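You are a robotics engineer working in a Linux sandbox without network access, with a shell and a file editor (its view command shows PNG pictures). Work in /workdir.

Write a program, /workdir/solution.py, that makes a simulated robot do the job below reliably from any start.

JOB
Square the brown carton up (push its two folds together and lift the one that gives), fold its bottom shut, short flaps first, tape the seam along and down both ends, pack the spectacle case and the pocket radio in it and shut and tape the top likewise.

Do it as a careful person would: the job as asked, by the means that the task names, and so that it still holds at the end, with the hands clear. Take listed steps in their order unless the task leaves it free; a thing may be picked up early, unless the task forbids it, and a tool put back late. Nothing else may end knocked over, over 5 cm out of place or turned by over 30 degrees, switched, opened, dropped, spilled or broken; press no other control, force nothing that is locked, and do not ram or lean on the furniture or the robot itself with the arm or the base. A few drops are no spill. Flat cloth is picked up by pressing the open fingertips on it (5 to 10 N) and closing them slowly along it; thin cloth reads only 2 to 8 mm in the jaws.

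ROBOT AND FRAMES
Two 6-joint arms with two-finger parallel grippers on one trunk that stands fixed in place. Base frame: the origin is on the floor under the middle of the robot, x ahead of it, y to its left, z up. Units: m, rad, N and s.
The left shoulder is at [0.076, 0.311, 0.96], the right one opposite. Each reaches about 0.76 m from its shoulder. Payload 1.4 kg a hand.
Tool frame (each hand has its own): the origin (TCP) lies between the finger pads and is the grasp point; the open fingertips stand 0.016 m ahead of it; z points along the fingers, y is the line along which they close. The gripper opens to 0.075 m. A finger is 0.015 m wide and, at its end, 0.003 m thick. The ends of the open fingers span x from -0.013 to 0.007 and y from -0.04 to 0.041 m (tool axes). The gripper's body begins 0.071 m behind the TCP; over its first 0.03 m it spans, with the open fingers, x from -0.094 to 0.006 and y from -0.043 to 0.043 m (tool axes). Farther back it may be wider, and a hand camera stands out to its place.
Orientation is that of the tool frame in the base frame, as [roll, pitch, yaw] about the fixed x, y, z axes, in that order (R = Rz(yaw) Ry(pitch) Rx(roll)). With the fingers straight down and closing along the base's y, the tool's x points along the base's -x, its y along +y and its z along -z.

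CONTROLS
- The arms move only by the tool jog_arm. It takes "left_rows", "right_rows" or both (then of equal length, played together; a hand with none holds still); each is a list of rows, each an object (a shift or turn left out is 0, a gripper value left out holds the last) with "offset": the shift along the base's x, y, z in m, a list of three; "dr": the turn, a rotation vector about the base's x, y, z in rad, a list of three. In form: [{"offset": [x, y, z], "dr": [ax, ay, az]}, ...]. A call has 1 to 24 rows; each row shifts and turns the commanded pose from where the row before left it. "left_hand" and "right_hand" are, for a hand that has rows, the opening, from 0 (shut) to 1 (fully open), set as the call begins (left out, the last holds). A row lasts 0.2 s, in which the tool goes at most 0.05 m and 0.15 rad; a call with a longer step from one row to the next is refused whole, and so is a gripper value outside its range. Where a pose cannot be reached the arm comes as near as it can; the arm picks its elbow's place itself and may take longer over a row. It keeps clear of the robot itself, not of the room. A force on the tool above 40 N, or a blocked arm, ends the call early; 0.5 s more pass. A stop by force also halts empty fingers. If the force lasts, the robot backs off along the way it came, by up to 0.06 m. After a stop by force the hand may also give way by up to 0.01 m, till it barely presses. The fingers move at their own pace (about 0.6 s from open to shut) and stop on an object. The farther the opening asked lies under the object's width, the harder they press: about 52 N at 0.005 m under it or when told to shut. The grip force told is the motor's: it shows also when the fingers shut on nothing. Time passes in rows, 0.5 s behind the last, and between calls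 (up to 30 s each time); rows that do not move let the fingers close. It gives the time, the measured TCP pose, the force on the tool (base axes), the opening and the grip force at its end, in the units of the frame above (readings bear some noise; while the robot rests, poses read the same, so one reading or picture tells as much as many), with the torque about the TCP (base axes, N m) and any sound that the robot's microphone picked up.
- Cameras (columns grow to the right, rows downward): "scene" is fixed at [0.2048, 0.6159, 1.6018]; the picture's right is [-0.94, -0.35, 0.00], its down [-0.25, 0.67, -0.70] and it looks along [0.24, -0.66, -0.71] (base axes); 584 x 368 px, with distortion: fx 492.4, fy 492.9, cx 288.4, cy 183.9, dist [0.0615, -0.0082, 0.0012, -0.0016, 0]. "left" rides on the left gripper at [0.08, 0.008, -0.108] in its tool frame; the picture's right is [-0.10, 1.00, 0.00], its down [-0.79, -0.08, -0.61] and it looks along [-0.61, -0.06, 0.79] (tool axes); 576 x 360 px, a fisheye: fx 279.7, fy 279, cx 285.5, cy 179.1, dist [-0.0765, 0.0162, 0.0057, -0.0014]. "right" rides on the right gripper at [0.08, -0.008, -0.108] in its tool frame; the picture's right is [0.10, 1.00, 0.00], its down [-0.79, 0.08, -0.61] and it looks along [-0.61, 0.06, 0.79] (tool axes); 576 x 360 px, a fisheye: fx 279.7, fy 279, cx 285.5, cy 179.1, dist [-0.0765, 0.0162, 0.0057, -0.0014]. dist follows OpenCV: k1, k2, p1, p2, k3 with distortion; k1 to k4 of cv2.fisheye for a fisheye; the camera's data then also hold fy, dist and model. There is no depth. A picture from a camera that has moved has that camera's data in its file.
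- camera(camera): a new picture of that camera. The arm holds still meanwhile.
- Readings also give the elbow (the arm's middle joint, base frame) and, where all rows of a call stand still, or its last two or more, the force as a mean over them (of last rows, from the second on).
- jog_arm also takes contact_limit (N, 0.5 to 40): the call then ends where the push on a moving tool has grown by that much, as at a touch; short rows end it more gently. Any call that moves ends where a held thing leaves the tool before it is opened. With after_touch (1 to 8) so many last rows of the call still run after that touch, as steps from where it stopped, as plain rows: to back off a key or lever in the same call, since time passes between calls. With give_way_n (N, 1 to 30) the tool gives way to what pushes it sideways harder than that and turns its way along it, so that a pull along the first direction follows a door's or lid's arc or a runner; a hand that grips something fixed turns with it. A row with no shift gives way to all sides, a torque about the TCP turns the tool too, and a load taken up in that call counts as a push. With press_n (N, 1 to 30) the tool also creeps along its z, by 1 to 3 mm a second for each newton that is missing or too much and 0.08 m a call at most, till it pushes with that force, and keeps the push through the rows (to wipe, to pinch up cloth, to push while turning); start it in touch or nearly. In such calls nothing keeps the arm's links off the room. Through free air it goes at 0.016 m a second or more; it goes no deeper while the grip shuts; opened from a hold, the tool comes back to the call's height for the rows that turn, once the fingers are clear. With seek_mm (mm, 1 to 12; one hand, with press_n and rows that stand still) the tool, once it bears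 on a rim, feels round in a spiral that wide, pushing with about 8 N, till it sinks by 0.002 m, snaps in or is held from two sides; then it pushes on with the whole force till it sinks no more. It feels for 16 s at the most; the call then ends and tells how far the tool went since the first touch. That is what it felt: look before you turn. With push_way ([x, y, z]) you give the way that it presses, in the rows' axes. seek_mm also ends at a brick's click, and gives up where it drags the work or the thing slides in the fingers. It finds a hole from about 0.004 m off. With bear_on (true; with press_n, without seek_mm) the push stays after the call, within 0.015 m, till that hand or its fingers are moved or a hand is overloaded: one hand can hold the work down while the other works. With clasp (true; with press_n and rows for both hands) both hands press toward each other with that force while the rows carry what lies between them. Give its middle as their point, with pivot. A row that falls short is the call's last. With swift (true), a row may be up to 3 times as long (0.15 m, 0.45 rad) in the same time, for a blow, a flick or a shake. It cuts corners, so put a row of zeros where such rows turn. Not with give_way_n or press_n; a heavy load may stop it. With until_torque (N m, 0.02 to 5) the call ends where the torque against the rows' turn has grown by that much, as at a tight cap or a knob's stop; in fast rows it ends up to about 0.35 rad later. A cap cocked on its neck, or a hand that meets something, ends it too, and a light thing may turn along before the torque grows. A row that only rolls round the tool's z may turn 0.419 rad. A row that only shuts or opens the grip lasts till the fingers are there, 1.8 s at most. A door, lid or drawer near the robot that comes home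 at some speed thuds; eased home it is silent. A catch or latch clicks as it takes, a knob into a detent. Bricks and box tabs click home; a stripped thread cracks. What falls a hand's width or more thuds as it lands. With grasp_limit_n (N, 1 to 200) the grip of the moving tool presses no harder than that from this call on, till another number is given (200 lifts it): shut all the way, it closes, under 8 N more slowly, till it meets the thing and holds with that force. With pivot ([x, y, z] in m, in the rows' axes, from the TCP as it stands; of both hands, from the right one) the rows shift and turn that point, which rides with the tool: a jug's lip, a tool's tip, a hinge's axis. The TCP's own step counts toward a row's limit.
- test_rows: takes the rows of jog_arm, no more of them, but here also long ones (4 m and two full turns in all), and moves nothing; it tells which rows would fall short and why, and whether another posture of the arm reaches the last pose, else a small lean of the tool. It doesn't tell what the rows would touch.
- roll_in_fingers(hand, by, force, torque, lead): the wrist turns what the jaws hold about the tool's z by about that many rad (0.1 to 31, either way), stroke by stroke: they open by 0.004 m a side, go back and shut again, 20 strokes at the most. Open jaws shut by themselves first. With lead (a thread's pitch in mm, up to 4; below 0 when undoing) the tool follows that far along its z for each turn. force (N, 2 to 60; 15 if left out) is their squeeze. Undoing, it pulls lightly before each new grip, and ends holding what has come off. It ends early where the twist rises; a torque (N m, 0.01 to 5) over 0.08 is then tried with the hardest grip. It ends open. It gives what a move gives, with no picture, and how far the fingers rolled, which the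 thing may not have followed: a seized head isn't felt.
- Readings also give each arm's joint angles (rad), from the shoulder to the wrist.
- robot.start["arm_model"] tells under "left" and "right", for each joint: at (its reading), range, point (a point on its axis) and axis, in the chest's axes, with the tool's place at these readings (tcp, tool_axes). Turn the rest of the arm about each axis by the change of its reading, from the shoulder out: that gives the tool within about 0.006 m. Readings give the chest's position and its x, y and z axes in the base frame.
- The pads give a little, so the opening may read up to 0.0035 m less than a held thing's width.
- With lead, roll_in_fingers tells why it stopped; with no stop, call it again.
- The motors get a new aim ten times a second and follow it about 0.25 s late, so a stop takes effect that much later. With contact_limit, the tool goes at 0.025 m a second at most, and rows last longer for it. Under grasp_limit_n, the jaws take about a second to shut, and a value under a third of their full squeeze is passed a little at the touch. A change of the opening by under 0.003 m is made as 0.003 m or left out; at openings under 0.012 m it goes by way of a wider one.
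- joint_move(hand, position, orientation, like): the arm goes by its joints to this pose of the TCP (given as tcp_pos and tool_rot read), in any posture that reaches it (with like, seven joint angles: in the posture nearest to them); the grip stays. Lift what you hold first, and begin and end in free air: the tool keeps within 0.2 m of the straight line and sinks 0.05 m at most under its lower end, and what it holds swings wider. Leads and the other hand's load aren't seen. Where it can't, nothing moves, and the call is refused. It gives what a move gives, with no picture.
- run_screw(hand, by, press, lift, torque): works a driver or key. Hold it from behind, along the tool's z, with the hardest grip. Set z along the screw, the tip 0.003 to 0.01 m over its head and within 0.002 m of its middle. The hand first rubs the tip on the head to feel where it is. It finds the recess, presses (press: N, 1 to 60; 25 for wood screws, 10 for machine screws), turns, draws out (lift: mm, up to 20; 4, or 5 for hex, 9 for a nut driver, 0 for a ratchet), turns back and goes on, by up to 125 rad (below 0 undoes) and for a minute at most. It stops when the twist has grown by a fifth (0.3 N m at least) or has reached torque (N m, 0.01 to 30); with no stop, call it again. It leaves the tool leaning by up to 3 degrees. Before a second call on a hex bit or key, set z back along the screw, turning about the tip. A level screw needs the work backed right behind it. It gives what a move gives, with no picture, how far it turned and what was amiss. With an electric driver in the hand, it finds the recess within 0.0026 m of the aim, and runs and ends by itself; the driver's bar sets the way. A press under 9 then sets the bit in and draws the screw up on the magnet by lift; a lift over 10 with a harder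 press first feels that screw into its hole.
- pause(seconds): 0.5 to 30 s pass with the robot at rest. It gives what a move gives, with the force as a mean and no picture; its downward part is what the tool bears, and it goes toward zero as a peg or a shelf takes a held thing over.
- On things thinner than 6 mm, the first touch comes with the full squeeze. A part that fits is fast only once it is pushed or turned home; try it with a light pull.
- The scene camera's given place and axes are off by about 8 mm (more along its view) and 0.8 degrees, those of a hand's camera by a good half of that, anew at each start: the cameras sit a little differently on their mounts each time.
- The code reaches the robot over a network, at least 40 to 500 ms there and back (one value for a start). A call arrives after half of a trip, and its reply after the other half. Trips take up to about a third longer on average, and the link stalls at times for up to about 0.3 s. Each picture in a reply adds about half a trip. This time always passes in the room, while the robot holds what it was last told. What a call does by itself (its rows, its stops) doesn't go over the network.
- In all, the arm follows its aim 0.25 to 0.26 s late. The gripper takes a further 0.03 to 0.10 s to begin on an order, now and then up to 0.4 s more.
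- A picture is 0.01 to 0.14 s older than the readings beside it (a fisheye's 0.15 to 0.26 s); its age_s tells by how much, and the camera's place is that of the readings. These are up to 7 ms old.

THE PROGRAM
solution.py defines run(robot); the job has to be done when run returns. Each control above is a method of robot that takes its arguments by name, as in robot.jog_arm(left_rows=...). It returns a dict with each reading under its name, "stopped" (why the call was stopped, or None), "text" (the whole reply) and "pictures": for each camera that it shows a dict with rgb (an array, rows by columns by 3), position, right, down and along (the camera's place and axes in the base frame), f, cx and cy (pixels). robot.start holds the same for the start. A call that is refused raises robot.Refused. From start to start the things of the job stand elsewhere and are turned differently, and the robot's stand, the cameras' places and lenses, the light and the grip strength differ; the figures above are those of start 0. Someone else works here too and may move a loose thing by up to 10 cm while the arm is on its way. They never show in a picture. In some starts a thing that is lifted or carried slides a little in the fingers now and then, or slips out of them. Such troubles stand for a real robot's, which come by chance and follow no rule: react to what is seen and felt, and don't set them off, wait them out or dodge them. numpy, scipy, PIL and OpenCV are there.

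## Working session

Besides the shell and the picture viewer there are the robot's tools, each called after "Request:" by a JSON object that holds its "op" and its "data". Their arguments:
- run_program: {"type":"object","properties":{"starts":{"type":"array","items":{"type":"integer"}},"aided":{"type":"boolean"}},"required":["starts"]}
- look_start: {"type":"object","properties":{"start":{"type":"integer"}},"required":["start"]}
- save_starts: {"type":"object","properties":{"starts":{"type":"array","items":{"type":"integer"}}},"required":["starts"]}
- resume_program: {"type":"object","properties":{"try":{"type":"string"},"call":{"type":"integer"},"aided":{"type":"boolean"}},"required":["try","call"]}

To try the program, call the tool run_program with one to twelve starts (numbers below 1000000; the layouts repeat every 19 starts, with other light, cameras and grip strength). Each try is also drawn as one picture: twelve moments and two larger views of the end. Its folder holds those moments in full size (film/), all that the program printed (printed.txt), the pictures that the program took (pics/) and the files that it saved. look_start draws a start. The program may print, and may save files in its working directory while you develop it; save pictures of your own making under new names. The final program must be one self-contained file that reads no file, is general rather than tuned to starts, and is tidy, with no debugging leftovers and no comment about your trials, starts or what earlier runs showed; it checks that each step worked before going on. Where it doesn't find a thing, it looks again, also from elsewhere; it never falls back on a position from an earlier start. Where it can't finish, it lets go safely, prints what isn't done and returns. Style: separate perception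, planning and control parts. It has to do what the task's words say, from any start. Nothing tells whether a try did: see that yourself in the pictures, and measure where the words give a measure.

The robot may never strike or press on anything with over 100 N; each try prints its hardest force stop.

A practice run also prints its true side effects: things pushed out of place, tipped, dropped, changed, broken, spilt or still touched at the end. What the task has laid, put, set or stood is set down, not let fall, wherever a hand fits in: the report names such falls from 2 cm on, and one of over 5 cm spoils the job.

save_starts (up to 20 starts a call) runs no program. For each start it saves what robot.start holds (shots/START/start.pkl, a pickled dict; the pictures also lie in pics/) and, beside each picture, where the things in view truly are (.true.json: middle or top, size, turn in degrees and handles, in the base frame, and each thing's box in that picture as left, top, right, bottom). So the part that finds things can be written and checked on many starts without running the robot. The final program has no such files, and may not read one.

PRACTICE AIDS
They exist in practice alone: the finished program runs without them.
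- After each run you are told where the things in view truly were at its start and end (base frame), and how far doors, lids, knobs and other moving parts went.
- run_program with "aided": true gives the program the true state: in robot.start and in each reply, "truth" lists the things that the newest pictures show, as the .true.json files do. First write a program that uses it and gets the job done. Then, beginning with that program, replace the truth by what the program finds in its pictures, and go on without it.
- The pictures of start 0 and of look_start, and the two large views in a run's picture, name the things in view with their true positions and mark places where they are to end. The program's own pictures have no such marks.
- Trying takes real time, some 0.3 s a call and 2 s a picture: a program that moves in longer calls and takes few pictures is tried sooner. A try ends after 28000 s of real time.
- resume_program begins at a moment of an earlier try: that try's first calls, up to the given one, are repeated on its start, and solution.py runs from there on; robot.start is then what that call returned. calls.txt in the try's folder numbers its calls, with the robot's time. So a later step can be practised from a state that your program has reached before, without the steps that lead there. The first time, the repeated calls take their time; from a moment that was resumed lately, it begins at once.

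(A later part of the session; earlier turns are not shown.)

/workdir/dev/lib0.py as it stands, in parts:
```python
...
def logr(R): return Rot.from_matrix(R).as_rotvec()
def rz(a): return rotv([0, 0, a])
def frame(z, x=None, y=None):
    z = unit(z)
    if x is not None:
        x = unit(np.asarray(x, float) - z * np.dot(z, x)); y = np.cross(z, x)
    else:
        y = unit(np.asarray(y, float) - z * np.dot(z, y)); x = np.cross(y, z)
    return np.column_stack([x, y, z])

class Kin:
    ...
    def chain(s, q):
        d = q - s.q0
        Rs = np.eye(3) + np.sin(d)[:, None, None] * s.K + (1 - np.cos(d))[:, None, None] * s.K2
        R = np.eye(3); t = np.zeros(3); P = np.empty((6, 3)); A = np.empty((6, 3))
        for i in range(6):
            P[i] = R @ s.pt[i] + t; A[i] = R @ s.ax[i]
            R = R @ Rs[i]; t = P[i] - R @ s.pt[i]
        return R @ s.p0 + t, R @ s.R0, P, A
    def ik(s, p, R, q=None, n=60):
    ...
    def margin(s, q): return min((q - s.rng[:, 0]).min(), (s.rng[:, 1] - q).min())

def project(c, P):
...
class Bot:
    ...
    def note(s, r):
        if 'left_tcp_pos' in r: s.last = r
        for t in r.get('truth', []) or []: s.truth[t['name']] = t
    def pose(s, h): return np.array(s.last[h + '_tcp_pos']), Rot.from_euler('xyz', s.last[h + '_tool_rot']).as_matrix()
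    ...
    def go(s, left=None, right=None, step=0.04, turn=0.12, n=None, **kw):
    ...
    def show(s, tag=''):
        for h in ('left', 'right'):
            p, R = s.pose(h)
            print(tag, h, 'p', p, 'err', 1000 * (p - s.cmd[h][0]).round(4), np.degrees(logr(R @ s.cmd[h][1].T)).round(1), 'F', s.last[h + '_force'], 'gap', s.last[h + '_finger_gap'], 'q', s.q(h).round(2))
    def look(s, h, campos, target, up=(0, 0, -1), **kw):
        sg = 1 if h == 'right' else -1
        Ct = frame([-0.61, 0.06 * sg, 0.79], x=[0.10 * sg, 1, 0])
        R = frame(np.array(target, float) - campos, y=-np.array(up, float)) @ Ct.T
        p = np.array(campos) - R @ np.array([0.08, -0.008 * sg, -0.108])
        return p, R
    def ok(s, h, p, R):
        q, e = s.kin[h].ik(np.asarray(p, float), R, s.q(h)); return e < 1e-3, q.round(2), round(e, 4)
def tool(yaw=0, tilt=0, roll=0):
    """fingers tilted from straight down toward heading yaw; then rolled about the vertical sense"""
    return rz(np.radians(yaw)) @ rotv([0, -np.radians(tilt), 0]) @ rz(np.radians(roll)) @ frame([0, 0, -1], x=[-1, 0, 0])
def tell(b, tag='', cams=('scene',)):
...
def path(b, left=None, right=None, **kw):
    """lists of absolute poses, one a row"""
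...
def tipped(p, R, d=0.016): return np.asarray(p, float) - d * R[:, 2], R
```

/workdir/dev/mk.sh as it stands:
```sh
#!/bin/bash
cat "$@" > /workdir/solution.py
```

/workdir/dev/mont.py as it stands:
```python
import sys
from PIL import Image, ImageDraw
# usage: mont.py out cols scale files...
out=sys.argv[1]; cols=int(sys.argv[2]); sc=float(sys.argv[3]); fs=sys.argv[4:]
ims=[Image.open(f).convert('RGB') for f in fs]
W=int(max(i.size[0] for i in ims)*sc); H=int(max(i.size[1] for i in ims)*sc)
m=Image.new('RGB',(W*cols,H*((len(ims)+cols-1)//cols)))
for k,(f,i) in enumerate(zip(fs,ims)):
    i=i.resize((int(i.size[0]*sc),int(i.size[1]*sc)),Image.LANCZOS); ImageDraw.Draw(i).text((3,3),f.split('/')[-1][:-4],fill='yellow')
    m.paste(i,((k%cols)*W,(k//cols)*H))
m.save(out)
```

```bash
cd /workdir/dev && python3 - <<'EOF'
exec(open('lib0.py').read())
d=pickle.load(open('/workdir/shots/11/start.pkl','rb'))
kin={h:Kin(d['arm_model'][h],np.array(d['chest position'])) for h in('left','right')}
# (hand, pos, err mm, rot err deg, F, q)
D=[('right',[0.5045,-0.1805,0.8928],[9.7,-43.6,2.],[-5.5,-1.8,-2.9],[2.2,-12.2,6.3],[0.06,0.72,1.27,0.91,1.05,0.2]),
('left',[0.4964,0.0784,0.7533],[12.2,15.2,11.],[1.6,-2.,2.4],[-3.8,6.4,8.0],[0.39,0.78,1.79,-0.02,1.17,-0.6]),
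('right',[0.5085,-0.2739,0.7731],[7.4,-16.1,6.3],[-2.3,-1.6,-0.8],[5.1,-5.7,3.2],[-0.15,1.,1.28,0.78,0.96,-0.09])]
for h,p,e,w,F,q in D:
    k=kin[h]; q=np.array(q); pp,R,P,A=k.chain(q)
    J=np.vstack([np.cross(A,pp-P).T,A.T])
    dq=np.linalg.solve(J,np.r_[np.array(e)/1000,np.radians(w)])
    tau=J[:3].T@np.array(F)
    print(pp-p, dq, tau, tau/dq)
EOF
cat >> lib0.py <<'EOF'
KP = np.array([80, 80, 80, 10, 10, 10.])
def forced(b, h, pose, F, at=(0, 0, 0.016)):
    """command that makes the tool rest at pose while it exerts F at the tool point at"""
    k = b.kin[h]; q, e = k.ik(np.asarray(pose[0], float), pose[1], b.q(h))
    p, R, P, A = k.chain(q)
    tau = np.cross(A, p + R @ np.asarray(at) - P) @ np.asarray(F, float)
    p2, R2, _, _ = k.chain(q + tau / KP)
    return p2, R2
LOG = []
def logit(b):
    for h in ('left', 'right'):
        LOG.append((h, b.cmd[h], b.pose(h), b.q(h), b.last[h + '_force'], b.last[h + '_ft_torque']))
    pickle.dump(LOG, open('log.pkl', 'wb'))
EOF
cat > e3.py <<'EOF'
def run(robot):
    b = Bot(robot)
    c = b.truth['brown carton']; C = np.array(c['centre']); C[2]=0.735
    u = rz(np.radians(c['yaw']))[:,0]; up=np.array([0,0,1.]); f=np.cross(up,u)
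    Lf = C - 0.110*u; Cr = C+0.110*u; Rf = Cr+0.15*u
    RL = frame(-up+u, x=-f); RR = tool(c['yaw']+180, 33)
    print(b.ok('left',*tipped(Lf,RL)), b.ok('right',*tipped(Rf,RR)))
    b.go(left=tipped(Lf-0.03*u+0.06*up,RL), right=tipped(Rf+0.03*u+0.06*up,RR), left_hand=0, right_hand=0)
    b.go(left=tipped(Lf-0.02*u-0.005*up,RL), right=tipped(Rf+0.02*u-0.005*up,RR), step=0.015)
    tell(b,'',('left','right'))
    for F in (5,10,15,20,25):
        b.go(left=forced(b,'left',tipped(Lf+0.002*up,RL),F*u-4*up), right=forced(b,'right',tipped(Rf+0.004*up,RR),-F*u-2*up), step=0.008); logit(b)
        s=tell(b,f'push{F}',('scene',)); print(b.pose('left')[0]-tipped(Lf,RL)[0], b.pose('right')[0]-tipped(Rf,RR)[0])
        if s['brown carton back wall']['now']<170: break
        if F>=15:
            for h in (0.015,0.03,0.004):
                b.go(right=forced(b,'right',tipped(Rf+h*up,RR),-F*u), step=0.004); logit(b)
                s=tell(b,f'lift{h}',('scene',))
                if s['brown carton back wall']['now']<170: break
            if s['brown carton back wall']['now']<170: break
    tell(b,'',('left','right'))
EOF
./mk.sh lib0.py e3.py
```

```text
[ 0.0007 -0.0022  0.0029] [-0.0658 -0.0152 -0.0183  0.0298  0.0912 -0.0439] [-5.6905 -2.8129 -2.0067 -0.3775  1.201  -0.3112] [ 86.5219 184.5821 109.6624 -12.6693  13.1626   7.0873]
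[ 0.0013 -0.0038  0.004 ] [-0.0234 -0.0297  0.0021  0.0086  0.0427 -0.007 ] [-1.9456 -2.5588  0.0426  0.4747  0.3101  0.0033] [83.012  86.2637 20.0496 55.0849  7.2555 -0.4676]
[ 0.001  -0.0008  0.0003] [-0.0216 -0.014  -0.0188  0.0066  0.0348 -0.0129] [-2.6915 -2.4468 -2.5765 -1.1848  0.4253 -0.1313] [ 124.4019  174.4358  136.9536 -179.1825   12.2302   10.2026]
```

Request:
{"op": "run_program", "data": {"starts": [11], "aided": true}}

```text
start 11: the program ran to its end; ended at 18 s after 16 calls; force stops 0; side effects: carton is still touched; carton right is still touched; carton back is still touched; picture: runs/008_start11/film.png
truly, at the start (base frame, m): brown carton middle [0.494, -0.051, 0.737], turned -87.0 degrees; spectacle case middle [0.577, 0.24, 0.757], turned 114.0 degrees; brown carton inside top [0.455, -0.053, 0.813], turned -87.0 degrees; pocket radio middle [0.546, 0.316, 0.77], turned -160.0 degrees; brown carton back bottom flap middle [0.418, -0.205, 0.746], turned to 0.0 degrees (shut 90.0, open 0.0); red tape gun middle [0.56, -0.484, 0.764], turned 4.0 degrees; brown carton back wall middle [0.502, -0.201, 0.746], turned to 178.0 degrees (shut 90.0, open 0.0); brown carton back top flap middle [0.586, -0.197, 0.746], turned to 0.0 degrees (shut 90.0, open 0.0)
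truly, at the end (base frame, m): brown carton middle [0.494, -0.045, 0.737], turned -87.0 degrees; spectacle case middle [0.577, 0.24, 0.757], turned 114.0 degrees; brown carton inside top [0.454, -0.047, 0.813], turned -87.0 degrees; pocket radio middle [0.546, 0.316, 0.77], turned -160.0 degrees; brown carton left wall middle [0.492, -0.008, 0.755], turned to 11.2 degrees (shut 90.0, open 0.0); brown carton right wall middle [0.502, -0.229, 0.751], turned to 11.2 degrees (shut 90.0, open 0.0); brown carton left top flap middle [0.572, -0.005, 0.755], turned to 0.0 degrees (shut 90.0, open 0.0); brown carton left bottom flap middle [0.412, -0.012, 0.755], turned to 0.0 degrees (shut 90.0, open 0.0); brown carton right bottom flap middle [0.422, -0.232, 0.751], turned to -0.0 degrees (shut 90.0, open 0.0); brown carton right top flap middle [0.582, -0.225, 0.751], turned to -0.0 degrees (shut 90.0, open 0.0); brown carton back wall middle [0.501, -0.192, 0.77], turned to 168.8 degrees (shut 90.0, open 0.0); brown carton front top flap middle [0.578, -0.041, 0.737], turned to 0.0 degrees (shut 90.0, open 0.0); brown carton back bottom flap middle [0.417, -0.196, 0.77], turned to 0.0 degrees (shut 90.0, open 0.0); brown carton back top flap middle [0.584, -0.188, 0.77], turned to 0.0 degrees (shut 90.0, open 0.0); brown carton front bottom flap middle [0.41, -0.049, 0.737], turned to 0.0 degrees (shut 90.0, open 0.0); red tape gun middle [0.56, -0.484, 0.764], turned 4.0 degrees
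truly, parts that move: brown carton back bottom flap turns from 90 (shut) to 0 (open) degrees: 0 at the start, 0 to 0 on the way, 0 at the end; brown carton back wall turns from 90 (shut) to 0 (open) degrees: 178 at the start, 168.8 to 178 on the way, 168.8 at the end; brown carton back top flap turns from 90 (shut) to 0 (open) degrees: 0 at the start, 0 to 0 on the way, 0 at the end; brown carton left wall turns from 90 (shut) to 0 (open) degrees: 2 at the start, 2 to 11.2 on the way, 11.2 at the end; brown carton left bottom flap turns from 90 (shut) to 0 (open) degrees: 0 at the start, 0 to 0 on the way, 0 at the end; brown carton left top flap turns from 90 (shut) to 0 (open) degrees: 0 at the start, 0 to 0 on the way, 0 at the end; brown carton front bottom flap turns from 90 (shut) to 0 (open) degrees: 0 at the start, 0 to 0 on the way, 0 at the end; brown carton front top flap turns from 90 (shut) to 0 (open) degrees: 0 at the start, 0 to 0 on the way, 0 at the end
(np.True_, array([0.23, 1.09, 1.35, 0.43, 0.82, 0.39]), np.float64(0.0)) (np.True_, array([-0.16,  1.01,  1.28,  0.99,  1.01, -1.82]), np.float64(0.0))
[] t=6 c=[0.494, -0.051, 0.737] yaw=-87.0 tilt=0 lw=2 ltf=0 lbf=0 kw=178 ktf=0 kbf=0 ftf=0 fbf=0 rw=2 rtf=-0 rbf=-0 F [-3.4, 1.6, 3.8] [-0.6, -1.7, 6.0]
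[push5] t=8 c=[0.493, -0.042, 0.737] yaw=-87.0 tilt=0 lw=2 rw=2 ltf=0 rbf=-0 lbf=0 rtf=-0 kw=178 ftf=0 kbf=0 fbf=0 ktf=0 F [-5.0, 8.5, 5.9] [2.6, -5.1, 2.3]
[0.0017 0.0058 0.0036] [-0.0017  0.0058  0.0046]
[push10] t=10 c=[0.494, -0.043, 0.737] yaw=-87.0 tilt=0 lw=2 rw=2 ltf=0 rbf=-0 rtf=-0 lbf=0 kw=178 ftf=0 kbf=0 ktf=0 fbf=0 F [-2.9, 11.2, 5.1] [1.2, -11.2, 1.3]
[0.0032 0.0039 0.0042] [-0.0016  0.0072  0.0044]
[push15] t=12 c=[0.494, -0.044, 0.737] yaw=-87.0 tilt=0 lw=2 rw=2 ltf=0 rtf=-0 rbf=-0 lbf=0 kw=178 ftf=0 ktf=0 kbf=0 fbf=0 F [0.8, 15.8, 4.4] [0.4, -13.7, 1.5]
[0.0043 0.0016 0.0052] [-0.0004  0.0086  0.0047]
[lift0.015] t=14 c=[0.494, -0.044, 0.737] yaw=-87.0 tilt=0 lw=5 rw=5 ltf=0 rbf=-0 rtf=-0 lbf=0 kw=175 ftf=0 kbf=0 ktf=0 fbf=0 F [-0.5, 15.4, 4.5] [4.6, -14.3, -0.6]
[lift0.03] t=16 c=[0.494, -0.045, 0.737] yaw=-87.0 tilt=0 lw=11 rw=11 ltf=0 rbf=-0 lbf=0 rtf=-0 kw=169 ftf=0 kbf=0 ktf=0 fbf=0 F [-0.2, 14.1, 3.8] [-1.3, -14.6, 0.6]
[] t=16 c=[0.494, -0.045, 0.737] yaw=-87.0 tilt=0 lw=11 rw=11 ltf=0 rbf=-0 lbf=0 rtf=-0 kw=169 ftf=0 kbf=0 ktf=0 fbf=0 F [-0.2, 14.1, 3.8] [-1.3, -14.6, 0.6]
```

```bash
cd /workdir/dev && cat > e3.py <<'EOF'
def run(robot):
    b = Bot(robot)
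    c = b.truth['brown carton']; C = np.array(c['centre']); C[2]=0.735
    u = rz(np.radians(c['yaw']))[:,0]; up=np.array([0,0,1.]); f=np.cross(up,u)
    Lf = C - 0.110*u; Cr = C+0.110*u; Rf = Cr+0.15*u
    RL = frame(-up+u, x=-f); RR = tool(c['yaw']+180, 33)
    b.go(left=tipped(Lf-0.03*u+0.06*up,RL), right=tipped(Rf+0.03*u+0.06*up,RR), left_hand=0, right_hand=0)
    b.go(left=tipped(Lf-0.02*u-0.005*up,RL), right=tipped(Rf+0.02*u-0.005*up,RR), step=0.015)
    F=15
    b.go(left=forced(b,'left',tipped(Lf+0.002*up,RL),F*u-4*up), right=forced(b,'right',tipped(Rf+0.004*up,RR),-F*u-2*up), step=0.008)
    def at(a):
        F=np.interp(a,[0,6,12,25,50],[15,15,9,4,2]); r=np.interp(a,[0,20,50],[0.15,0.15,0.125])
        R=tool(c['yaw']+180-np.interp(a,[10,60],[0,25]), np.interp(a,[10,60],[33,60]))
        d=np.cos(np.radians(a))*u+np.sin(np.radians(a))*up
        return forced(b,'left',tipped(Lf+0.002*up,RL),F*u-3*up), forced(b,'right',tipped(Cr+r*d+0.004*up,R),-F*u)
    def sweep(A):
        P=[at(a) for a in A]; path(b,left=[p[0] for p in P],right=[p[1] for p in P])
    sweep(np.linspace(0,12,9)); tell(b,'12')
    sweep(np.linspace(14,30,9)); tell(b,'30')
    sweep(np.linspace(33,60,9)); tell(b,'60')
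    sweep(np.linspace(63,90,9)); tell(b,'90')
    sweep(np.linspace(87,50,9)); tell(b,'back50')
    b.note(robot.pause(seconds=10)); tell(b,'10s')
    sweep(np.linspace(55,120,14)); tell(b,'120')
    sweep(np.linspace(115,55,14)); tell(b,'back55')
    b.note(robot.pause(seconds=10)); tell(b,'10s',('scene','left','right'))
EOF
./mk.sh lib0.py e3.py
```

```text
(no output)
```

Request:
{"op": "run_program", "data": {"starts": [11], "aided": true}}

```text
start 11: the program ran to its end; ended at 55 s after 23 calls; force stops 0; side effects: carton right is still touched; carton left is still touched; picture: runs/009_start11/film.png
truly, at the start (base frame, m): brown carton middle [0.494, -0.051, 0.737], turned -87.0 degrees; spectacle case middle [0.577, 0.24, 0.757], turned 114.0 degrees; brown carton inside top [0.455, -0.053, 0.813], turned -87.0 degrees; pocket radio middle [0.546, 0.316, 0.77], turned -160.0 degrees; brown carton back bottom flap middle [0.418, -0.205, 0.746], turned to 0.0 degrees (shut 90.0, open 0.0); red tape gun middle [0.56, -0.484, 0.764], turned 4.0 degrees; brown carton back wall middle [0.502, -0.201, 0.746], turned to 178.0 degrees (shut 90.0, open 0.0); brown carton back top flap middle [0.586, -0.197, 0.746], turned to 0.0 degrees (shut 90.0, open 0.0)
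truly, at the end (base frame, m): brown carton middle [0.485, -0.045, 0.763], turned -89.0 degrees; spectacle case middle [0.577, 0.24, 0.757], turned 114.0 degrees; brown carton inside top [0.445, -0.027, 0.838], turned -89.0 degrees; pocket radio middle [0.546, 0.316, 0.77], turned -160.0 degrees; brown carton right wall middle [0.486, -0.192, 0.855], turned to 44.9 degrees (shut 90.0, open 0.0); brown carton left wall middle [0.484, 0.025, 0.804], turned to 44.9 degrees (shut 90.0, open 0.0); brown carton right top flap middle [0.566, -0.191, 0.855], turned to -0.0 degrees (shut 90.0, open 0.0); brown carton right bottom flap middle [0.407, -0.193, 0.855], turned to -0.0 degrees (shut 90.0, open 0.0); brown carton left top flap middle [0.564, 0.026, 0.804], turned to 0.0 degrees (shut 90.0, open 0.0); brown carton left bottom flap middle [0.404, 0.024, 0.804], turned to 0.0 degrees (shut 90.0, open 0.0); brown carton back wall middle [0.486, -0.122, 0.896], turned to 135.1 degrees (shut 90.0, open 0.0); brown carton back top flap middle [0.569, -0.12, 0.896], turned to 0.0 degrees (shut 90.0, open 0.0); brown carton front top flap middle [0.568, -0.044, 0.763], turned to 0.1 degrees (shut 90.0, open 0.0); brown carton front bottom flap middle [0.401, -0.046, 0.763], turned to 0.0 degrees (shut 90.0, open 0.0); brown carton back bottom flap middle [0.402, -0.123, 0.896], turned to 0.0 degrees (shut 90.0, open 0.0); lost property tray middle [0.562, 0.277, 0.742], turned 112.0 degrees
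truly, parts that move: brown carton back bottom flap turns from 90 (shut) to 0 (open) degrees: 0 at the start, 0 to 0 on the way, 0 at the end; brown carton back wall turns from 90 (shut) to 0 (open) degrees: 178 at the start, 116.6 to 178 on the way, 135.1 at the end; brown carton back top flap turns from 90 (shut) to 0 (open) degrees: 0 at the start, 0 to 0 on the way, 0 at the end; brown carton left wall turns from 90 (shut) to 0 (open) degrees: 2 at the start, 2 to 63.4 on the way, 44.9 at the end; brown carton left bottom flap turns from 90 (shut) to 0 (open) degrees: 0 at the start, 0 to 0 on the way, 0 at the end; brown carton left top flap turns from 90 (shut) to 0 (open) degrees: 0 at the start, 0 to 0 on the way, 0 at the end; brown carton front bottom flap turns from 90 (shut) to 0 (open) degrees: 0 at the start, 0 to 0 on the way, 0 at the end; brown carton front top flap turns from 90 (shut) to 0 (open) degrees: 0 at the start, 0 to 0.1 on the way, 0.1 at the end
[12] t=11 c=[0.495, -0.048, 0.737] yaw=-87.0 tilt=0 lw=12 lbf=0 ltf=0 kw=168 fbf=0 ftf=0 kbf=0 ktf=0 F [2.5, 9.5, 2.7] [0.5, -8.4, -1.0]
[30] t=14 c=[0.495, -0.047, 0.749] yaw=-87.0 tilt=6 lw=12 lbf=0 ltf=0 kw=168 fbf=0 ftf=0 ktf=0 kbf=0 F [-1.7, 4.3, 3.9] [5.5, -8.7, 0.3]
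[60] t=18 c=[0.495, -0.046, 0.737] yaw=-84.0 tilt=0 lw=58 ltf=0 lbf=0 kw=122 ftf=0 kbf=0 fbf=0 ktf=0 F [1.4, 4.0, 4.5] [2.3, -5.7, 3.6]
[90] t=20 c=[0.491, -0.042, 0.777] yaw=-86.0 tilt=21 lw=63 ltf=0 lbf=0 kw=117 ftf=0 kbf=0 fbf=0 ktf=0 F [-0.3, 4.3, 4.1] [3.4, -2.4, 0.0]
[back50] t=24 c=[0.488, -0.046, 0.755] yaw=-87.0 tilt=10 lw=48 ltf=0 lbf=0 kw=132 ftf=0 kbf=0 fbf=0 ktf=0 F [0.4, 3.7, 3.4] [-2.6, 0.9, -0.2]
[10s] t=35 c=[0.488, -0.047, 0.755] yaw=-87.0 tilt=10 lw=48 ltf=0 lbf=0 kw=132 ftf=0 kbf=0 fbf=0 ktf=0 F [0.4, 3.5, 3.2] [-0.5, 0.9, -0.8]
[120] t=39 c=[0.496, -0.023, 0.81] yaw=-82.0 tilt=41 lw=50 ltf=0 rtf=-0 lbf=0 rbf=-0 kw=130 ftf=0 fbf=0 ktf=0 kbf=0 F [1.0, 3.3, 4.4] [0.5, -5.5, 4.2]
[back55] t=43 c=[0.485, -0.045, 0.764] yaw=-89.0 tilt=14 lw=45 ltf=0 lbf=0 kw=135 ktf=0 ftf=0 fbf=0 kbf=0 F [0.7, 3.5, 3.3] [3.1, -1.9, 0.8]
[10s] t=54 c=[0.485, -0.045, 0.763] yaw=-89.0 tilt=14 lw=45 ltf=0 lbf=0 kw=135 ktf=0 ftf=0 fbf=0 kbf=0 rw=45 rtf=-0 rbf=-0 F [-0.9, 3.8, 4.4] [0.7, -0.9, -0.2]
```

```bash
cd /workdir/runs/009_start11; python3 /workdir/dev/mont.py /workdir/pics/a.png 3 1 $(ls pics/*.png | grep -v 000_ | sed -n '2p;3p;4p;5p;7p;10p')
```

```text
(no output)
```

View /workdir/pics/a.png

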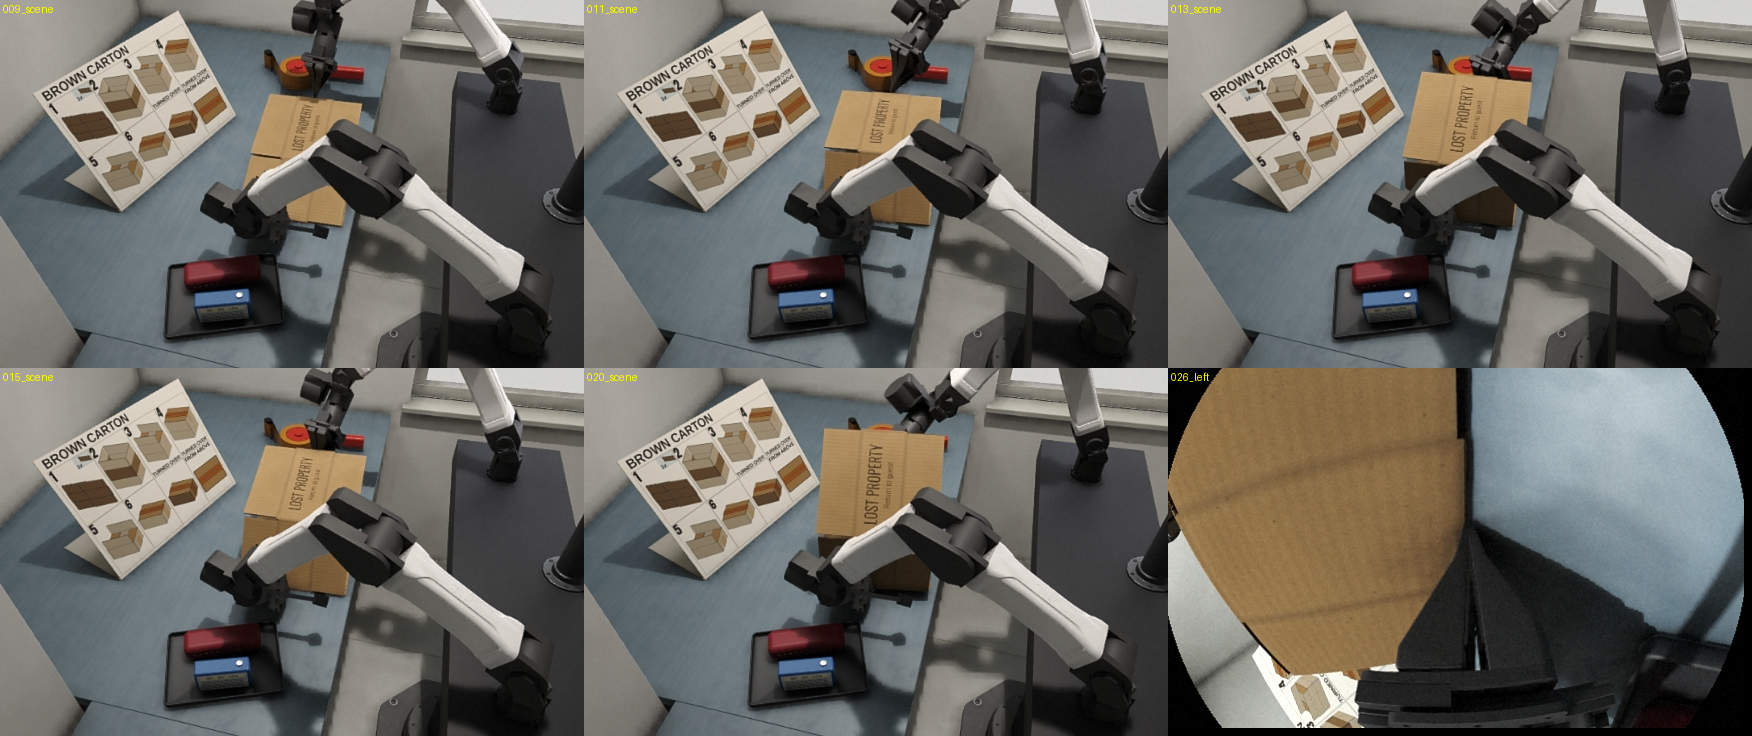

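```bash
cd /workdir/dev
python3 - <<'EOF'
exec(open('lib0.py').read())
from PIL import Image, ImageDraw
def load(p):
    c=json.load(open(p+'.json')); c['rgb']=np.array(Image.open(p+'.png').convert('RGB')); return c
def gview(c,g,z,res=0.0005):
    xs=np.arange(-0.2,0.2,res); ys=np.arange(0.1,-0.1,-res); Y,X=np.meshgrid(ys,xs,indexing='ij')
    P=np.column_stack([X.ravel(),Y.ravel(),np.zeros(X.size)])@rz(np.radians(g['yaw'])).T+[g['centre'][0],g['centre'][1],z]
    uv=project(c,P).astype(np.float32).reshape(*X.shape,2)
    im=cv2.remap(c['rgb'],uv[...,0],uv[...,1],cv2.INTER_CUBIC); im=(255*(im/255.)**0.6).astype('uint8')
    im=Image.fromarray(im); d=ImageDraw.Draw(im)
    for x in np.arange(-0.15,0.16,0.05):
        for y in np.arange(-0.05,0.06,0.05): d.ellipse([(x+0.2)/res-1.5,(0.1-y)/res-1.5,(x+0.2)/res+1.5,(0.1-y)/res+1.5],fill='cyan')
    d.rectangle([(0.2-0.1535)/res,(0.1-0.0625)/res,(0.2+0.1535)/res,(0.1+0.0625)/res],outline='green')
    return im
ims=[]
def gun(i):
    for c in ('scene','right'):
        for t in json.load(open(f'/workdir/shots/{i}/pics/000_{c}.true.json'))['things']:
            if 'gun' in t['name']: return t
ims.append(gview(load('/workdir/runs/002_start0/pics/004_right'),gun(0),0.789))
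ims.append(gview(load('/workdir/runs/002_start0/pics/007_right'),gun(0),0.789))
ims.append(gview(load('/workdir/shots/10/pics/000_scene'),gun(10),0.789))
ims.append(gview(load('/workdir/shots/11/pics/000_scene'),gun(11),0.789))
a=Image.open('/workdir/runs/003_start0/pics/026_left.png').crop((110,40,330,220)).resize((489,400),Image.LANCZOS); ims.append(Image.fromarray((255*(np.array(a)/255.)**0.6).astype('uint8')))
a=Image.open('/workdir/shots/7/pics/000_scene.png').crop((400,230,584,368)).resize((533,400),Image.LANCZOS); ims.append(Image.fromarray((255*(np.array(a)/255.)**0.6).astype('uint8')))
m=Image.new('RGB',(1600,1200))
for k,i in enumerate(ims): m.paste(i,((k%2)*800,(k//2)*400))
m.save('/workdir/pics/a.png')
EOF
```

```text
(no output)
```

View /workdir/pics/a.png

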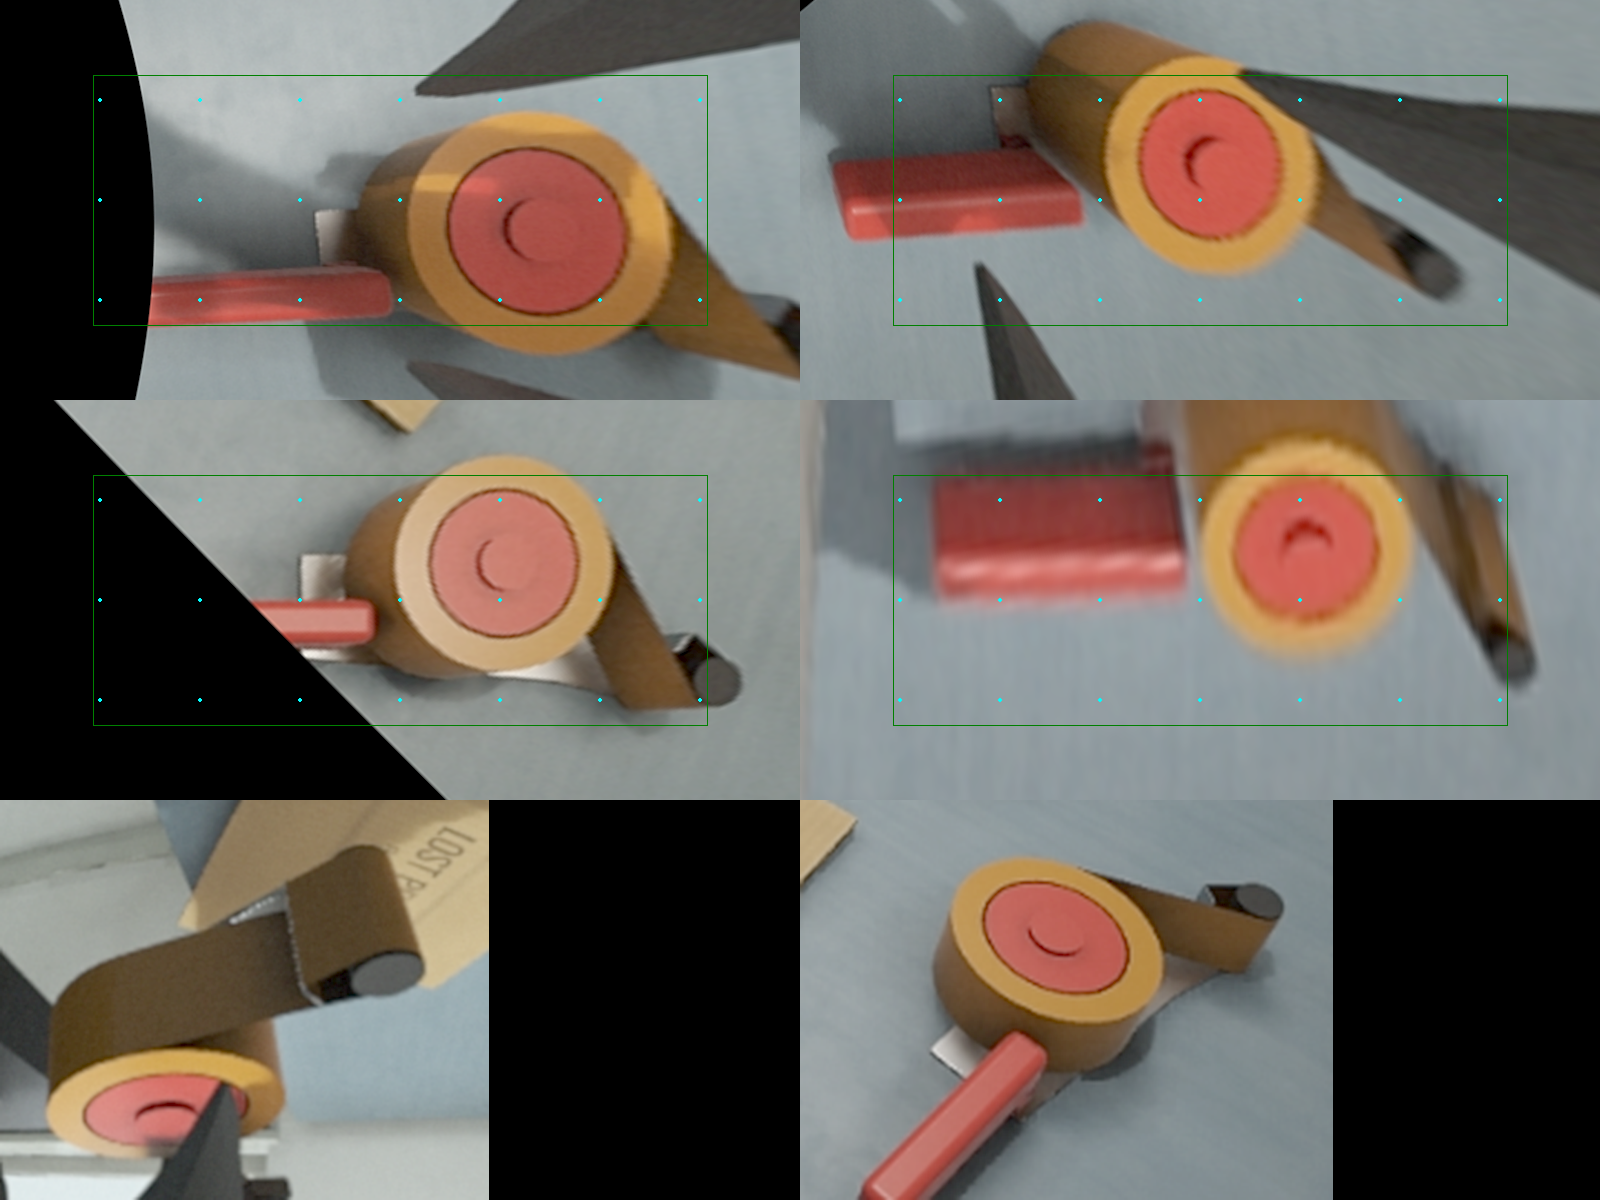

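```bash
cd /workdir/dev && cat > s1.py <<'EOF'
exec(open('lib0.py').read())
d=pickle.load(open('/workdir/shots/11/start.pkl','rb'))
kin={h:Kin(d['arm_model'][h],np.array(d['chest position'])) for h in('left','right')}
up=np.array([0,0,1.])
def gunpose(roller, s, al, beta, gx=-0.075):
    al=np.radians(al)
    x=np.cos(al)*s-np.sin(al)*up; z=np.cross(s,up); y=np.cross(z,x); G=np.column_stack([x,y,z])
    return roller+G@np.array([gx-0.141,0.032,0]), G@tool(0,beta)
def ev(h,c,psi,beta,top):
    s=rz(np.radians(psi))[:,0]; C=np.array([c[0],c[1],top])
    W=[(0.13,-0.045,85),(0.122,0.02,80),(0.06,0.012,60),(0,0.012,45),(-0.122,0.012,25),(-0.122,-0.05,25),(-0.13,-0.05,65)]
    q=np.array([0.3,0.3,1.8,0.3,1.57,0]); m=9; Q=[]
    for a,z,al in W:
        p,R=gunpose(C+a*s+z*up,s,al,beta)
        q,e=kin[h].ik(p,R,q)
        if e>1e-3:
            q,e=kin[h].ik(p,R,np.array([0.5,-0.5,2.2,0,1.57,0]))
        if e>1e-3: return -1,Q
        m=min(m,kin[h].margin(q)); Q.append(q)
    return m,Q
if __name__=='__main__':
  for h in ('right',):
    for beta in (0,15,30,45):
        for c in ((0.42,-0.1),(0.42,-0.2),(0.42,-0.3),(0.5,-0.1),(0.5,-0.2),(0.5,-0.3)):
            print(h,beta,c,' '.join(f"{psi}:{min(ev(h,c,psi,beta,t)[0] for t in (0.9,0.826)):5.2f}" for psi in (-105,-90,-75,-60,-45,-30,-15,0,15)))
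EOF
python3 s1.py
```

```text
right 0 (0.42, -0.1) -105:-1.00 -90:-1.00 -75:-1.00 -60:-1.00 -45:-1.00 -30:-1.00 -15:-1.00 0:-1.00 15:-1.00
right 0 (0.42, -0.2) -105:-1.00 -90:-1.00 -75:-1.00 -60:-1.00 -45:-1.00 -30:-1.00 -15:-1.00 0:-1.00 15:-1.00
right 0 (0.42, -0.3) -105:-1.00 -90:-1.00 -75:-1.00 -60:-1.00 -45:-1.00 -30:-1.00 -15:-1.00 0:-1.00 15:-1.00
right 0 (0.5, -0.1) -105:-1.00 -90:-1.00 -75:-1.00 -60:-1.00 -45:-1.00 -30:-1.00 -15:-1.00 0:-1.00 15:-1.00
right 0 (0.5, -0.2) -105:-1.00 -90:-1.00 -75:-1.00 -60:-1.00 -45:-1.00 -30:-1.00 -15:-1.00 0:-1.00 15:-1.00
right 0 (0.5, -0.3) -105:-1.00 -90:-1.00 -75:-1.00 -60:-1.00 -45:-1.00 -30:-1.00 -15:-1.00 0:-1.00 15:-1.00
right 15 (0.42, -0.1) -105:-1.00 -90:-1.00 -75:-1.00 -60:-1.00 -45:-1.00 -30:-1.00 -15:-1.00 0:-1.00 15:-1.00
right 15 (0.42, -0.2) -105:-1.00 -90:-1.00 -75:-1.00 -60:-1.00 -45:-1.00 -30:-1.00 -15:-1.00 0:-1.00 15:-1.00
right 15 (0.42, -0.3) -105:-1.00 -90:-1.00 -75:-1.00 -60:-1.00 -45:-1.00 -30:-1.00 -15:-1.00 0:-1.00 15:-1.00
right 15 (0.5, -0.1) -105:-1.00 -90:-1.00 -75:-1.00 -60:-1.00 -45:-1.00 -30:-1.00 -15:-1.00 0:-1.00 15:-1.00
right 15 (0.5, -0.2) -105:-1.00 -90:-1.00 -75:-1.00 -60:-1.00 -45:-1.00 -30:-1.00 -15:-1.00 0:-1.00 15:-1.00
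right 15 (0.5, -0.3) -105:-1.00 -90:-1.00 -75:-1.00 -60:-1.00 -45:-1.00 -30:-1.00 -15:-1.00 0:-1.00 15:-1.00
right 30 (0.42, -0.1) -105:-1.00 -90:-1.00 -75:-1.00 -60:-1.00 -45:-1.00 -30:-1.00 -15:-1.00 0:-1.00 15:-1.00
right 30 (0.42, -0.2) -105:-1.00 -90:-1.00 -75:-1.00 -60:-1.00 -45:-1.00 -30:-1.00 -15:-1.00 0:-1.00 15:-1.00
right 30 (0.42, -0.3) -105:-1.00 -90:-1.00 -75:-1.00 -60:-1.00 -45:-1.00 -30:-1.00 -15:-1.00 0:-1.00 15:-1.00
right 30 (0.5, -0.1) -105:-1.00 -90:-1.00 -75:-1.00 -60:-1.00 -45:-1.00 -30:-1.00 -15:-1.00 0:-1.00 15:-1.00
right 30 (0.5, -0.2) -105:-1.00 -90:-1.00 -75:-1.00 -60:-1.00 -45:-1.00 -30:-1.00 -15:-1.00 0:-1.00 15:-1.00
right 30 (0.5, -0.3) -105:-1.00 -90:-1.00 -75:-1.00 -60:-1.00 -45:-1.00 -30:-1.00 -15:-1.00 0:-1.00 15:-1.00
right 45 (0.42, -0.1) -105:-1.00 -90:-1.00 -75:-1.00 -60:-1.00 -45:-1.00 -30:-1.00 -15:-1.00 0:-1.00 15:-1.00
right 45 (0.42, -0.2) -105:-1.00 -90:-1.00 -75:-1.00 -60:-1.00 -45:-1.00 -30:-1.00 -15:-1.00 0:-1.00 15:-1.00
right 45 (0.42, -0.3) -105:-1.00 -90:-1.00 -75:-1.00 -60:-1.00 -45:-1.00 -30:-1.00 -15:-1.00 0:-1.00 15:-1.00
right 45 (0.5, -0.1) -105:-1.00 -90:-1.00 -75:-1.00 -60:-1.00 -45:-1.00 -30:-1.00 -15:-1.00 0:-1.00 15:-1.00
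right 45 (0.5, -0.2) -105:-1.00 -90:-1.00 -75:-1.00 -60:-1.00 -45:-1.00 -30:-1.00 -15:-1.00 0:-1.00 15:-1.00
right 45 (0.5, -0.3) -105:-1.00 -90:-1.00 -75:-1.00 -60:-1.00 -45:-1.00 -30:-1.00 -15:-1.00 0:-1.00 15:-1.00
```

```bash
cd /workdir/dev && sed -i 's/G@tool(0,beta)/G@tool(0,beta,180)/; s/for beta in (0,15,30,45)/for beta in (-20,0,20,40)/' s1.py && python3 s1.py
```

```text
right -20 (0.42, -0.1) -105:-1.00 -90:-1.00 -75:-1.00 -60:-1.00 -45:-1.00 -30:-1.00 -15:-1.00 0:-1.00 15:-1.00
right -20 (0.42, -0.2) -105:-1.00 -90:-1.00 -75:-1.00 -60:-1.00 -45:-1.00 -30:-1.00 -15:-1.00 0:-1.00 15:-1.00
right -20 (0.42, -0.3) -105:-1.00 -90:-1.00 -75:-1.00 -60:-1.00 -45:-1.00 -30:-1.00 -15:-1.00 0:-1.00 15:-1.00
right -20 (0.5, -0.1) -105:-1.00 -90:-1.00 -75:-1.00 -60:-1.00 -45:-1.00 -30:-1.00 -15:-1.00 0:-1.00 15:-1.00
right -20 (0.5, -0.2) -105:-1.00 -90:-1.00 -75:-1.00 -60:-1.00 -45:-1.00 -30:-1.00 -15:-1.00 0:-1.00 15:-1.00
right -20 (0.5, -0.3) -105:-1.00 -90:-1.00 -75:-1.00 -60:-1.00 -45:-1.00 -30:-1.00 -15:-1.00 0:-1.00 15:-1.00
right 0 (0.42, -0.1) -105:-1.00 -90: 0.21 -75: 0.32 -60: 0.24 -45:-1.00 -30:-1.00 -15:-1.00 0:-1.00 15:-1.00
right 0 (0.42, -0.2) -105: 0.09 -90: 0.19 -75: 0.20 -60:-1.00 -45:-1.00 -30:-1.00 -15:-1.00 0:-1.00 15:-1.00
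right 0 (0.42, -0.3) -105: 0.16 -90: 0.17 -75:-1.00 -60:-1.00 -45:-1.00 -30:-1.00 -15:-1.00 0:-1.00 15:-1.00
right 0 (0.5, -0.1) -105:-1.00 -90:-1.00 -75: 0.51 -60: 0.29 -45:-1.00 -30:-1.00 -15:-1.00 0:-1.00 15:-1.00
right 0 (0.5, -0.2) -105: 0.30 -90: 0.47 -75: 0.29 -60: 0.00 -45:-1.00 -30:-1.00 -15:-1.00 0:-1.00 15:-1.00
right 0 (0.5, -0.3) -105: 0.41 -90: 0.31 -75: 0.03 -60:-1.00 -45:-1.00 -30:-1.00 -15:-1.00 0:-1.00 15:-1.00
right 20 (0.42, -0.1) -105:-1.00 -90:-1.00 -75: 0.18 -60: 0.29 -45: 0.41 -30: 0.30 -15:-1.00 0:-1.00 15:-1.00
right 20 (0.42, -0.2) -105:-1.00 -90: 0.14 -75: 0.22 -60: 0.31 -45: 0.34 -30: 0.03 -15:-1.00 0:-1.00 15:-1.00
right 20 (0.42, -0.3) -105: 0.13 -90: 0.20 -75: 0.28 -60: 0.31 -45: 0.02 -30:-1.00 -15:-1.00 0:-1.00 15:-1.00
right 20 (0.5, -0.1) -105:-1.00 -90:-1.00 -75: 0.30 -60: 0.44 -45: 0.52 -30: 0.18 -15:-1.00 0:-1.00 15:-1.00
right 20 (0.5, -0.2) -105:-1.00 -90: 0.21 -75: 0.36 -60: 0.50 -45: 0.25 -30:-1.00 -15:-1.00 0:-1.00 15:-1.00
right 20 (0.5, -0.3) -105:-1.00 -90: 0.33 -75: 0.46 -60: 0.30 -45:-1.00 -30:-1.00 -15:-1.00 0:-1.00 15:-1.00
right 40 (0.42, -0.1) -105:-1.00 -90:-1.00 -75:-1.00 -60:-1.00 -45: 0.26 -30: 0.31 -15:-1.00 0:-1.00 15:-1.00
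right 40 (0.42, -0.2) -105:-1.00 -90:-1.00 -75:-1.00 -60: 0.24 -45: 0.25 -30: 0.19 -15:-1.00 0:-1.00 15:-1.00
right 40 (0.42, -0.3) -105:-1.00 -90:-1.00 -75: 0.19 -60: 0.24 -45: 0.21 -30:-1.00 -15:-1.00 0:-1.00 15:-1.00
right 40 (0.5, -0.1) -105:-1.00 -90:-1.00 -75:-1.00 -60:-1.00 -45:-1.00 -30:-1.00 -15:-1.00 0:-1.00 15:-1.00
right 40 (0.5, -0.2) -105:-1.00 -90:-1.00 -75:-1.00 -60: 0.30 -45:-1.00 -30:-1.00 -15:-1.00 0:-1.00 15:-1.00
right 40 (0.5, -0.3) -105:-1.00 -90:-1.00 -75: 0.28 -60: 0.31 -45:-1.00 -30:-1.00 -15:-1.00 0:-1.00 15:-1.00
```

```bash
cd /workdir/dev
cat >> lib0.py <<'EOF'
UP = np.array([0, 0, 1.])
def jpath(b, h, pose, n=None, step=0.04, turn=0.12, seed=None):
    k = b.kin[h]; q0, _ = k.ik(*b.cmd[h], b.q(h)); q1, e = k.ik(np.asarray(pose[0], float), pose[1], q0 if seed is None else np.array(seed, float), n=100)
    if e > 1e-3:
        for j6 in (0, 1.5, -1.5):
            q1, e = k.ik(np.asarray(pose[0], float), pose[1], np.array([q0[0], 0.5, 1.7, 0.5, 1.57, j6]), n=100)
            if e < 1e-3: break
    if e > 1e-3: print('UNREACHABLE', h, pose[0], q1, e)
    S = [k.chain(q0 + (q1 - q0) * t)[:2] for t in np.linspace(0, 1, 21)]
    if n is None:
        n = int(np.ceil(20 * max(max(np.linalg.norm(a[0] - c[0]) / step, np.linalg.norm(logr(a[1] @ c[1].T)) / turn) for a, c in zip(S, S[1:])))) or 1
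    return [k.chain(q0 + (q1 - q0) * t)[:2] for t in np.linspace(0, 1, n + 1)[1:]]
def move(b, left=None, right=None, step=0.04, turn=0.12, **kw):
    T = {h: t for h, t in (('left', left), ('right', right)) if t is not None}
    n = max(len(jpath(b, h, t, step=step, turn=turn)) for h, t in T.items())
    return path(b, **{h: jpath(b, h, t, n) for h, t in T.items()}, **kw)
def grip(b, n=4, **kw):
    return b.go(**{h: (None, None) for h in ('left', 'right') if h + '_hand' in kw}, n=n, **kw)
def gunframe(s, al):
    al = np.radians(al); x = np.cos(al) * s - np.sin(al) * UP; z = np.cross(s, UP)
    return np.column_stack([x, np.cross(z, x), z])
def gunpose(roller, s, al, beta=20, gx=-0.075, gz=-0.008):
    G = gunframe(s, al); return roller + G @ np.array([gx - 0.141, 0.032, gz]), G @ tool(0, beta, 180)
def fetch_gun(b, head=70, beta=20, gx=-0.075):
    g = b.truth['red tape gun']; H = np.array(g['handles'][0]); G = rz(np.radians(g['yaw'])); H = H + G @ [gx + 0.094, 0, -0.008]
    R = tool(g['yaw'], 20)
    move(b, right=(H + 0.09 * UP, R), right_hand=0.7); b.go(right=(H, R), step=0.02); grip(b, right_hand=0)
    R2 = tool(head, 20); H2 = H + [0, -0.0, 0]
    b.go(right=(H + 0.01 * UP, R), n=2); b.go(right=(H2 + 0.01 * UP, R2)); b.go(right=(H2, R2), n=2); grip(b, right_hand=0.7)
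    b.go(right=(H2 + 0.08 * UP, R2), step=0.02)
    tell(b); g = b.truth['red tape gun']; print(g); H = np.array(g['handles'][0]); G = rz(np.radians(g['yaw'])); H = H + G @ [gx + 0.094, 0, -0.008]
    R3 = G @ tool(0, beta, 180)
    move(b, right=(H + 0.08 * UP, R3)); b.go(right=(H, R3), step=0.02); grip(b, right_hand=0); b.show('grasp')
    b.go(right=(H + 0.10 * UP, R3), step=0.02); b.show('lifted'); tell(b); print(b.truth['red tape gun'])
EOF
cat > e4.py <<'EOF'
def run(robot):
    b = Bot(robot)
    c = b.truth['brown carton']; C = np.array(c['centre']); C[2]=0.747
    fetch_gun(b)
    s = rz(np.radians(-70))[:,0]; A = C + np.array([0.03,-0.21,0.012])
    move(b, right=gunpose(A+0.1*UP, s, 50)); b.show('over'); tell(b); print(b.truth['red tape gun'], gunpose(A+0.1*UP, s, 50)[0]+gunframe(s,50)@[0.075,0.018,0.008])
    t=b.look('left',[0.47,0.08,0.93],[0.62,-0.3,0.88]); print(b.ok('left',*t))
    move(b,left=tipped(C+[0.06,0.03,0.03],tool(-50,45)),left_hand=1)
    b.go(left=forced(b,'left',tipped(C+[0.06,0.03,0.0],tool(-50,45)),-8*UP),step=0.01)
    b.go(right=gunpose(A-0.02*UP, s, 50),step=0.01); b.show('touch'); tell(b,'touch',('scene','left'))
    b.go(right=gunpose(A-0.02*UP-0.06*s, s, 50),step=0.01); b.show('pull'); tell(b,'pull',('scene','left'))
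    b.go(right=gunpose(A-0.02*UP-0.12*s, s, 50),step=0.01); b.show('pull'); tell(b,'pull',('scene','left'))
    b.go(right=gunpose(A+0.08*UP-0.15*s, s, 50),step=0.01); b.show('raise'); tell(b,'raise',('scene','left'))
    b.go(right=gunpose(A+0.08*UP-0.15*s, s, 90),step=0.01); b.show('tilt'); tell(b,'tilt',('scene','left'))
    b.go(right=gunpose(A+0.12*UP-0.15*s, s, 90),step=0.01); b.show('away'); tell(b,'away',('scene','left'))
    print(b.last['text'])
EOF
./mk.sh lib0.py e4.py
```

```text
(no output)
```

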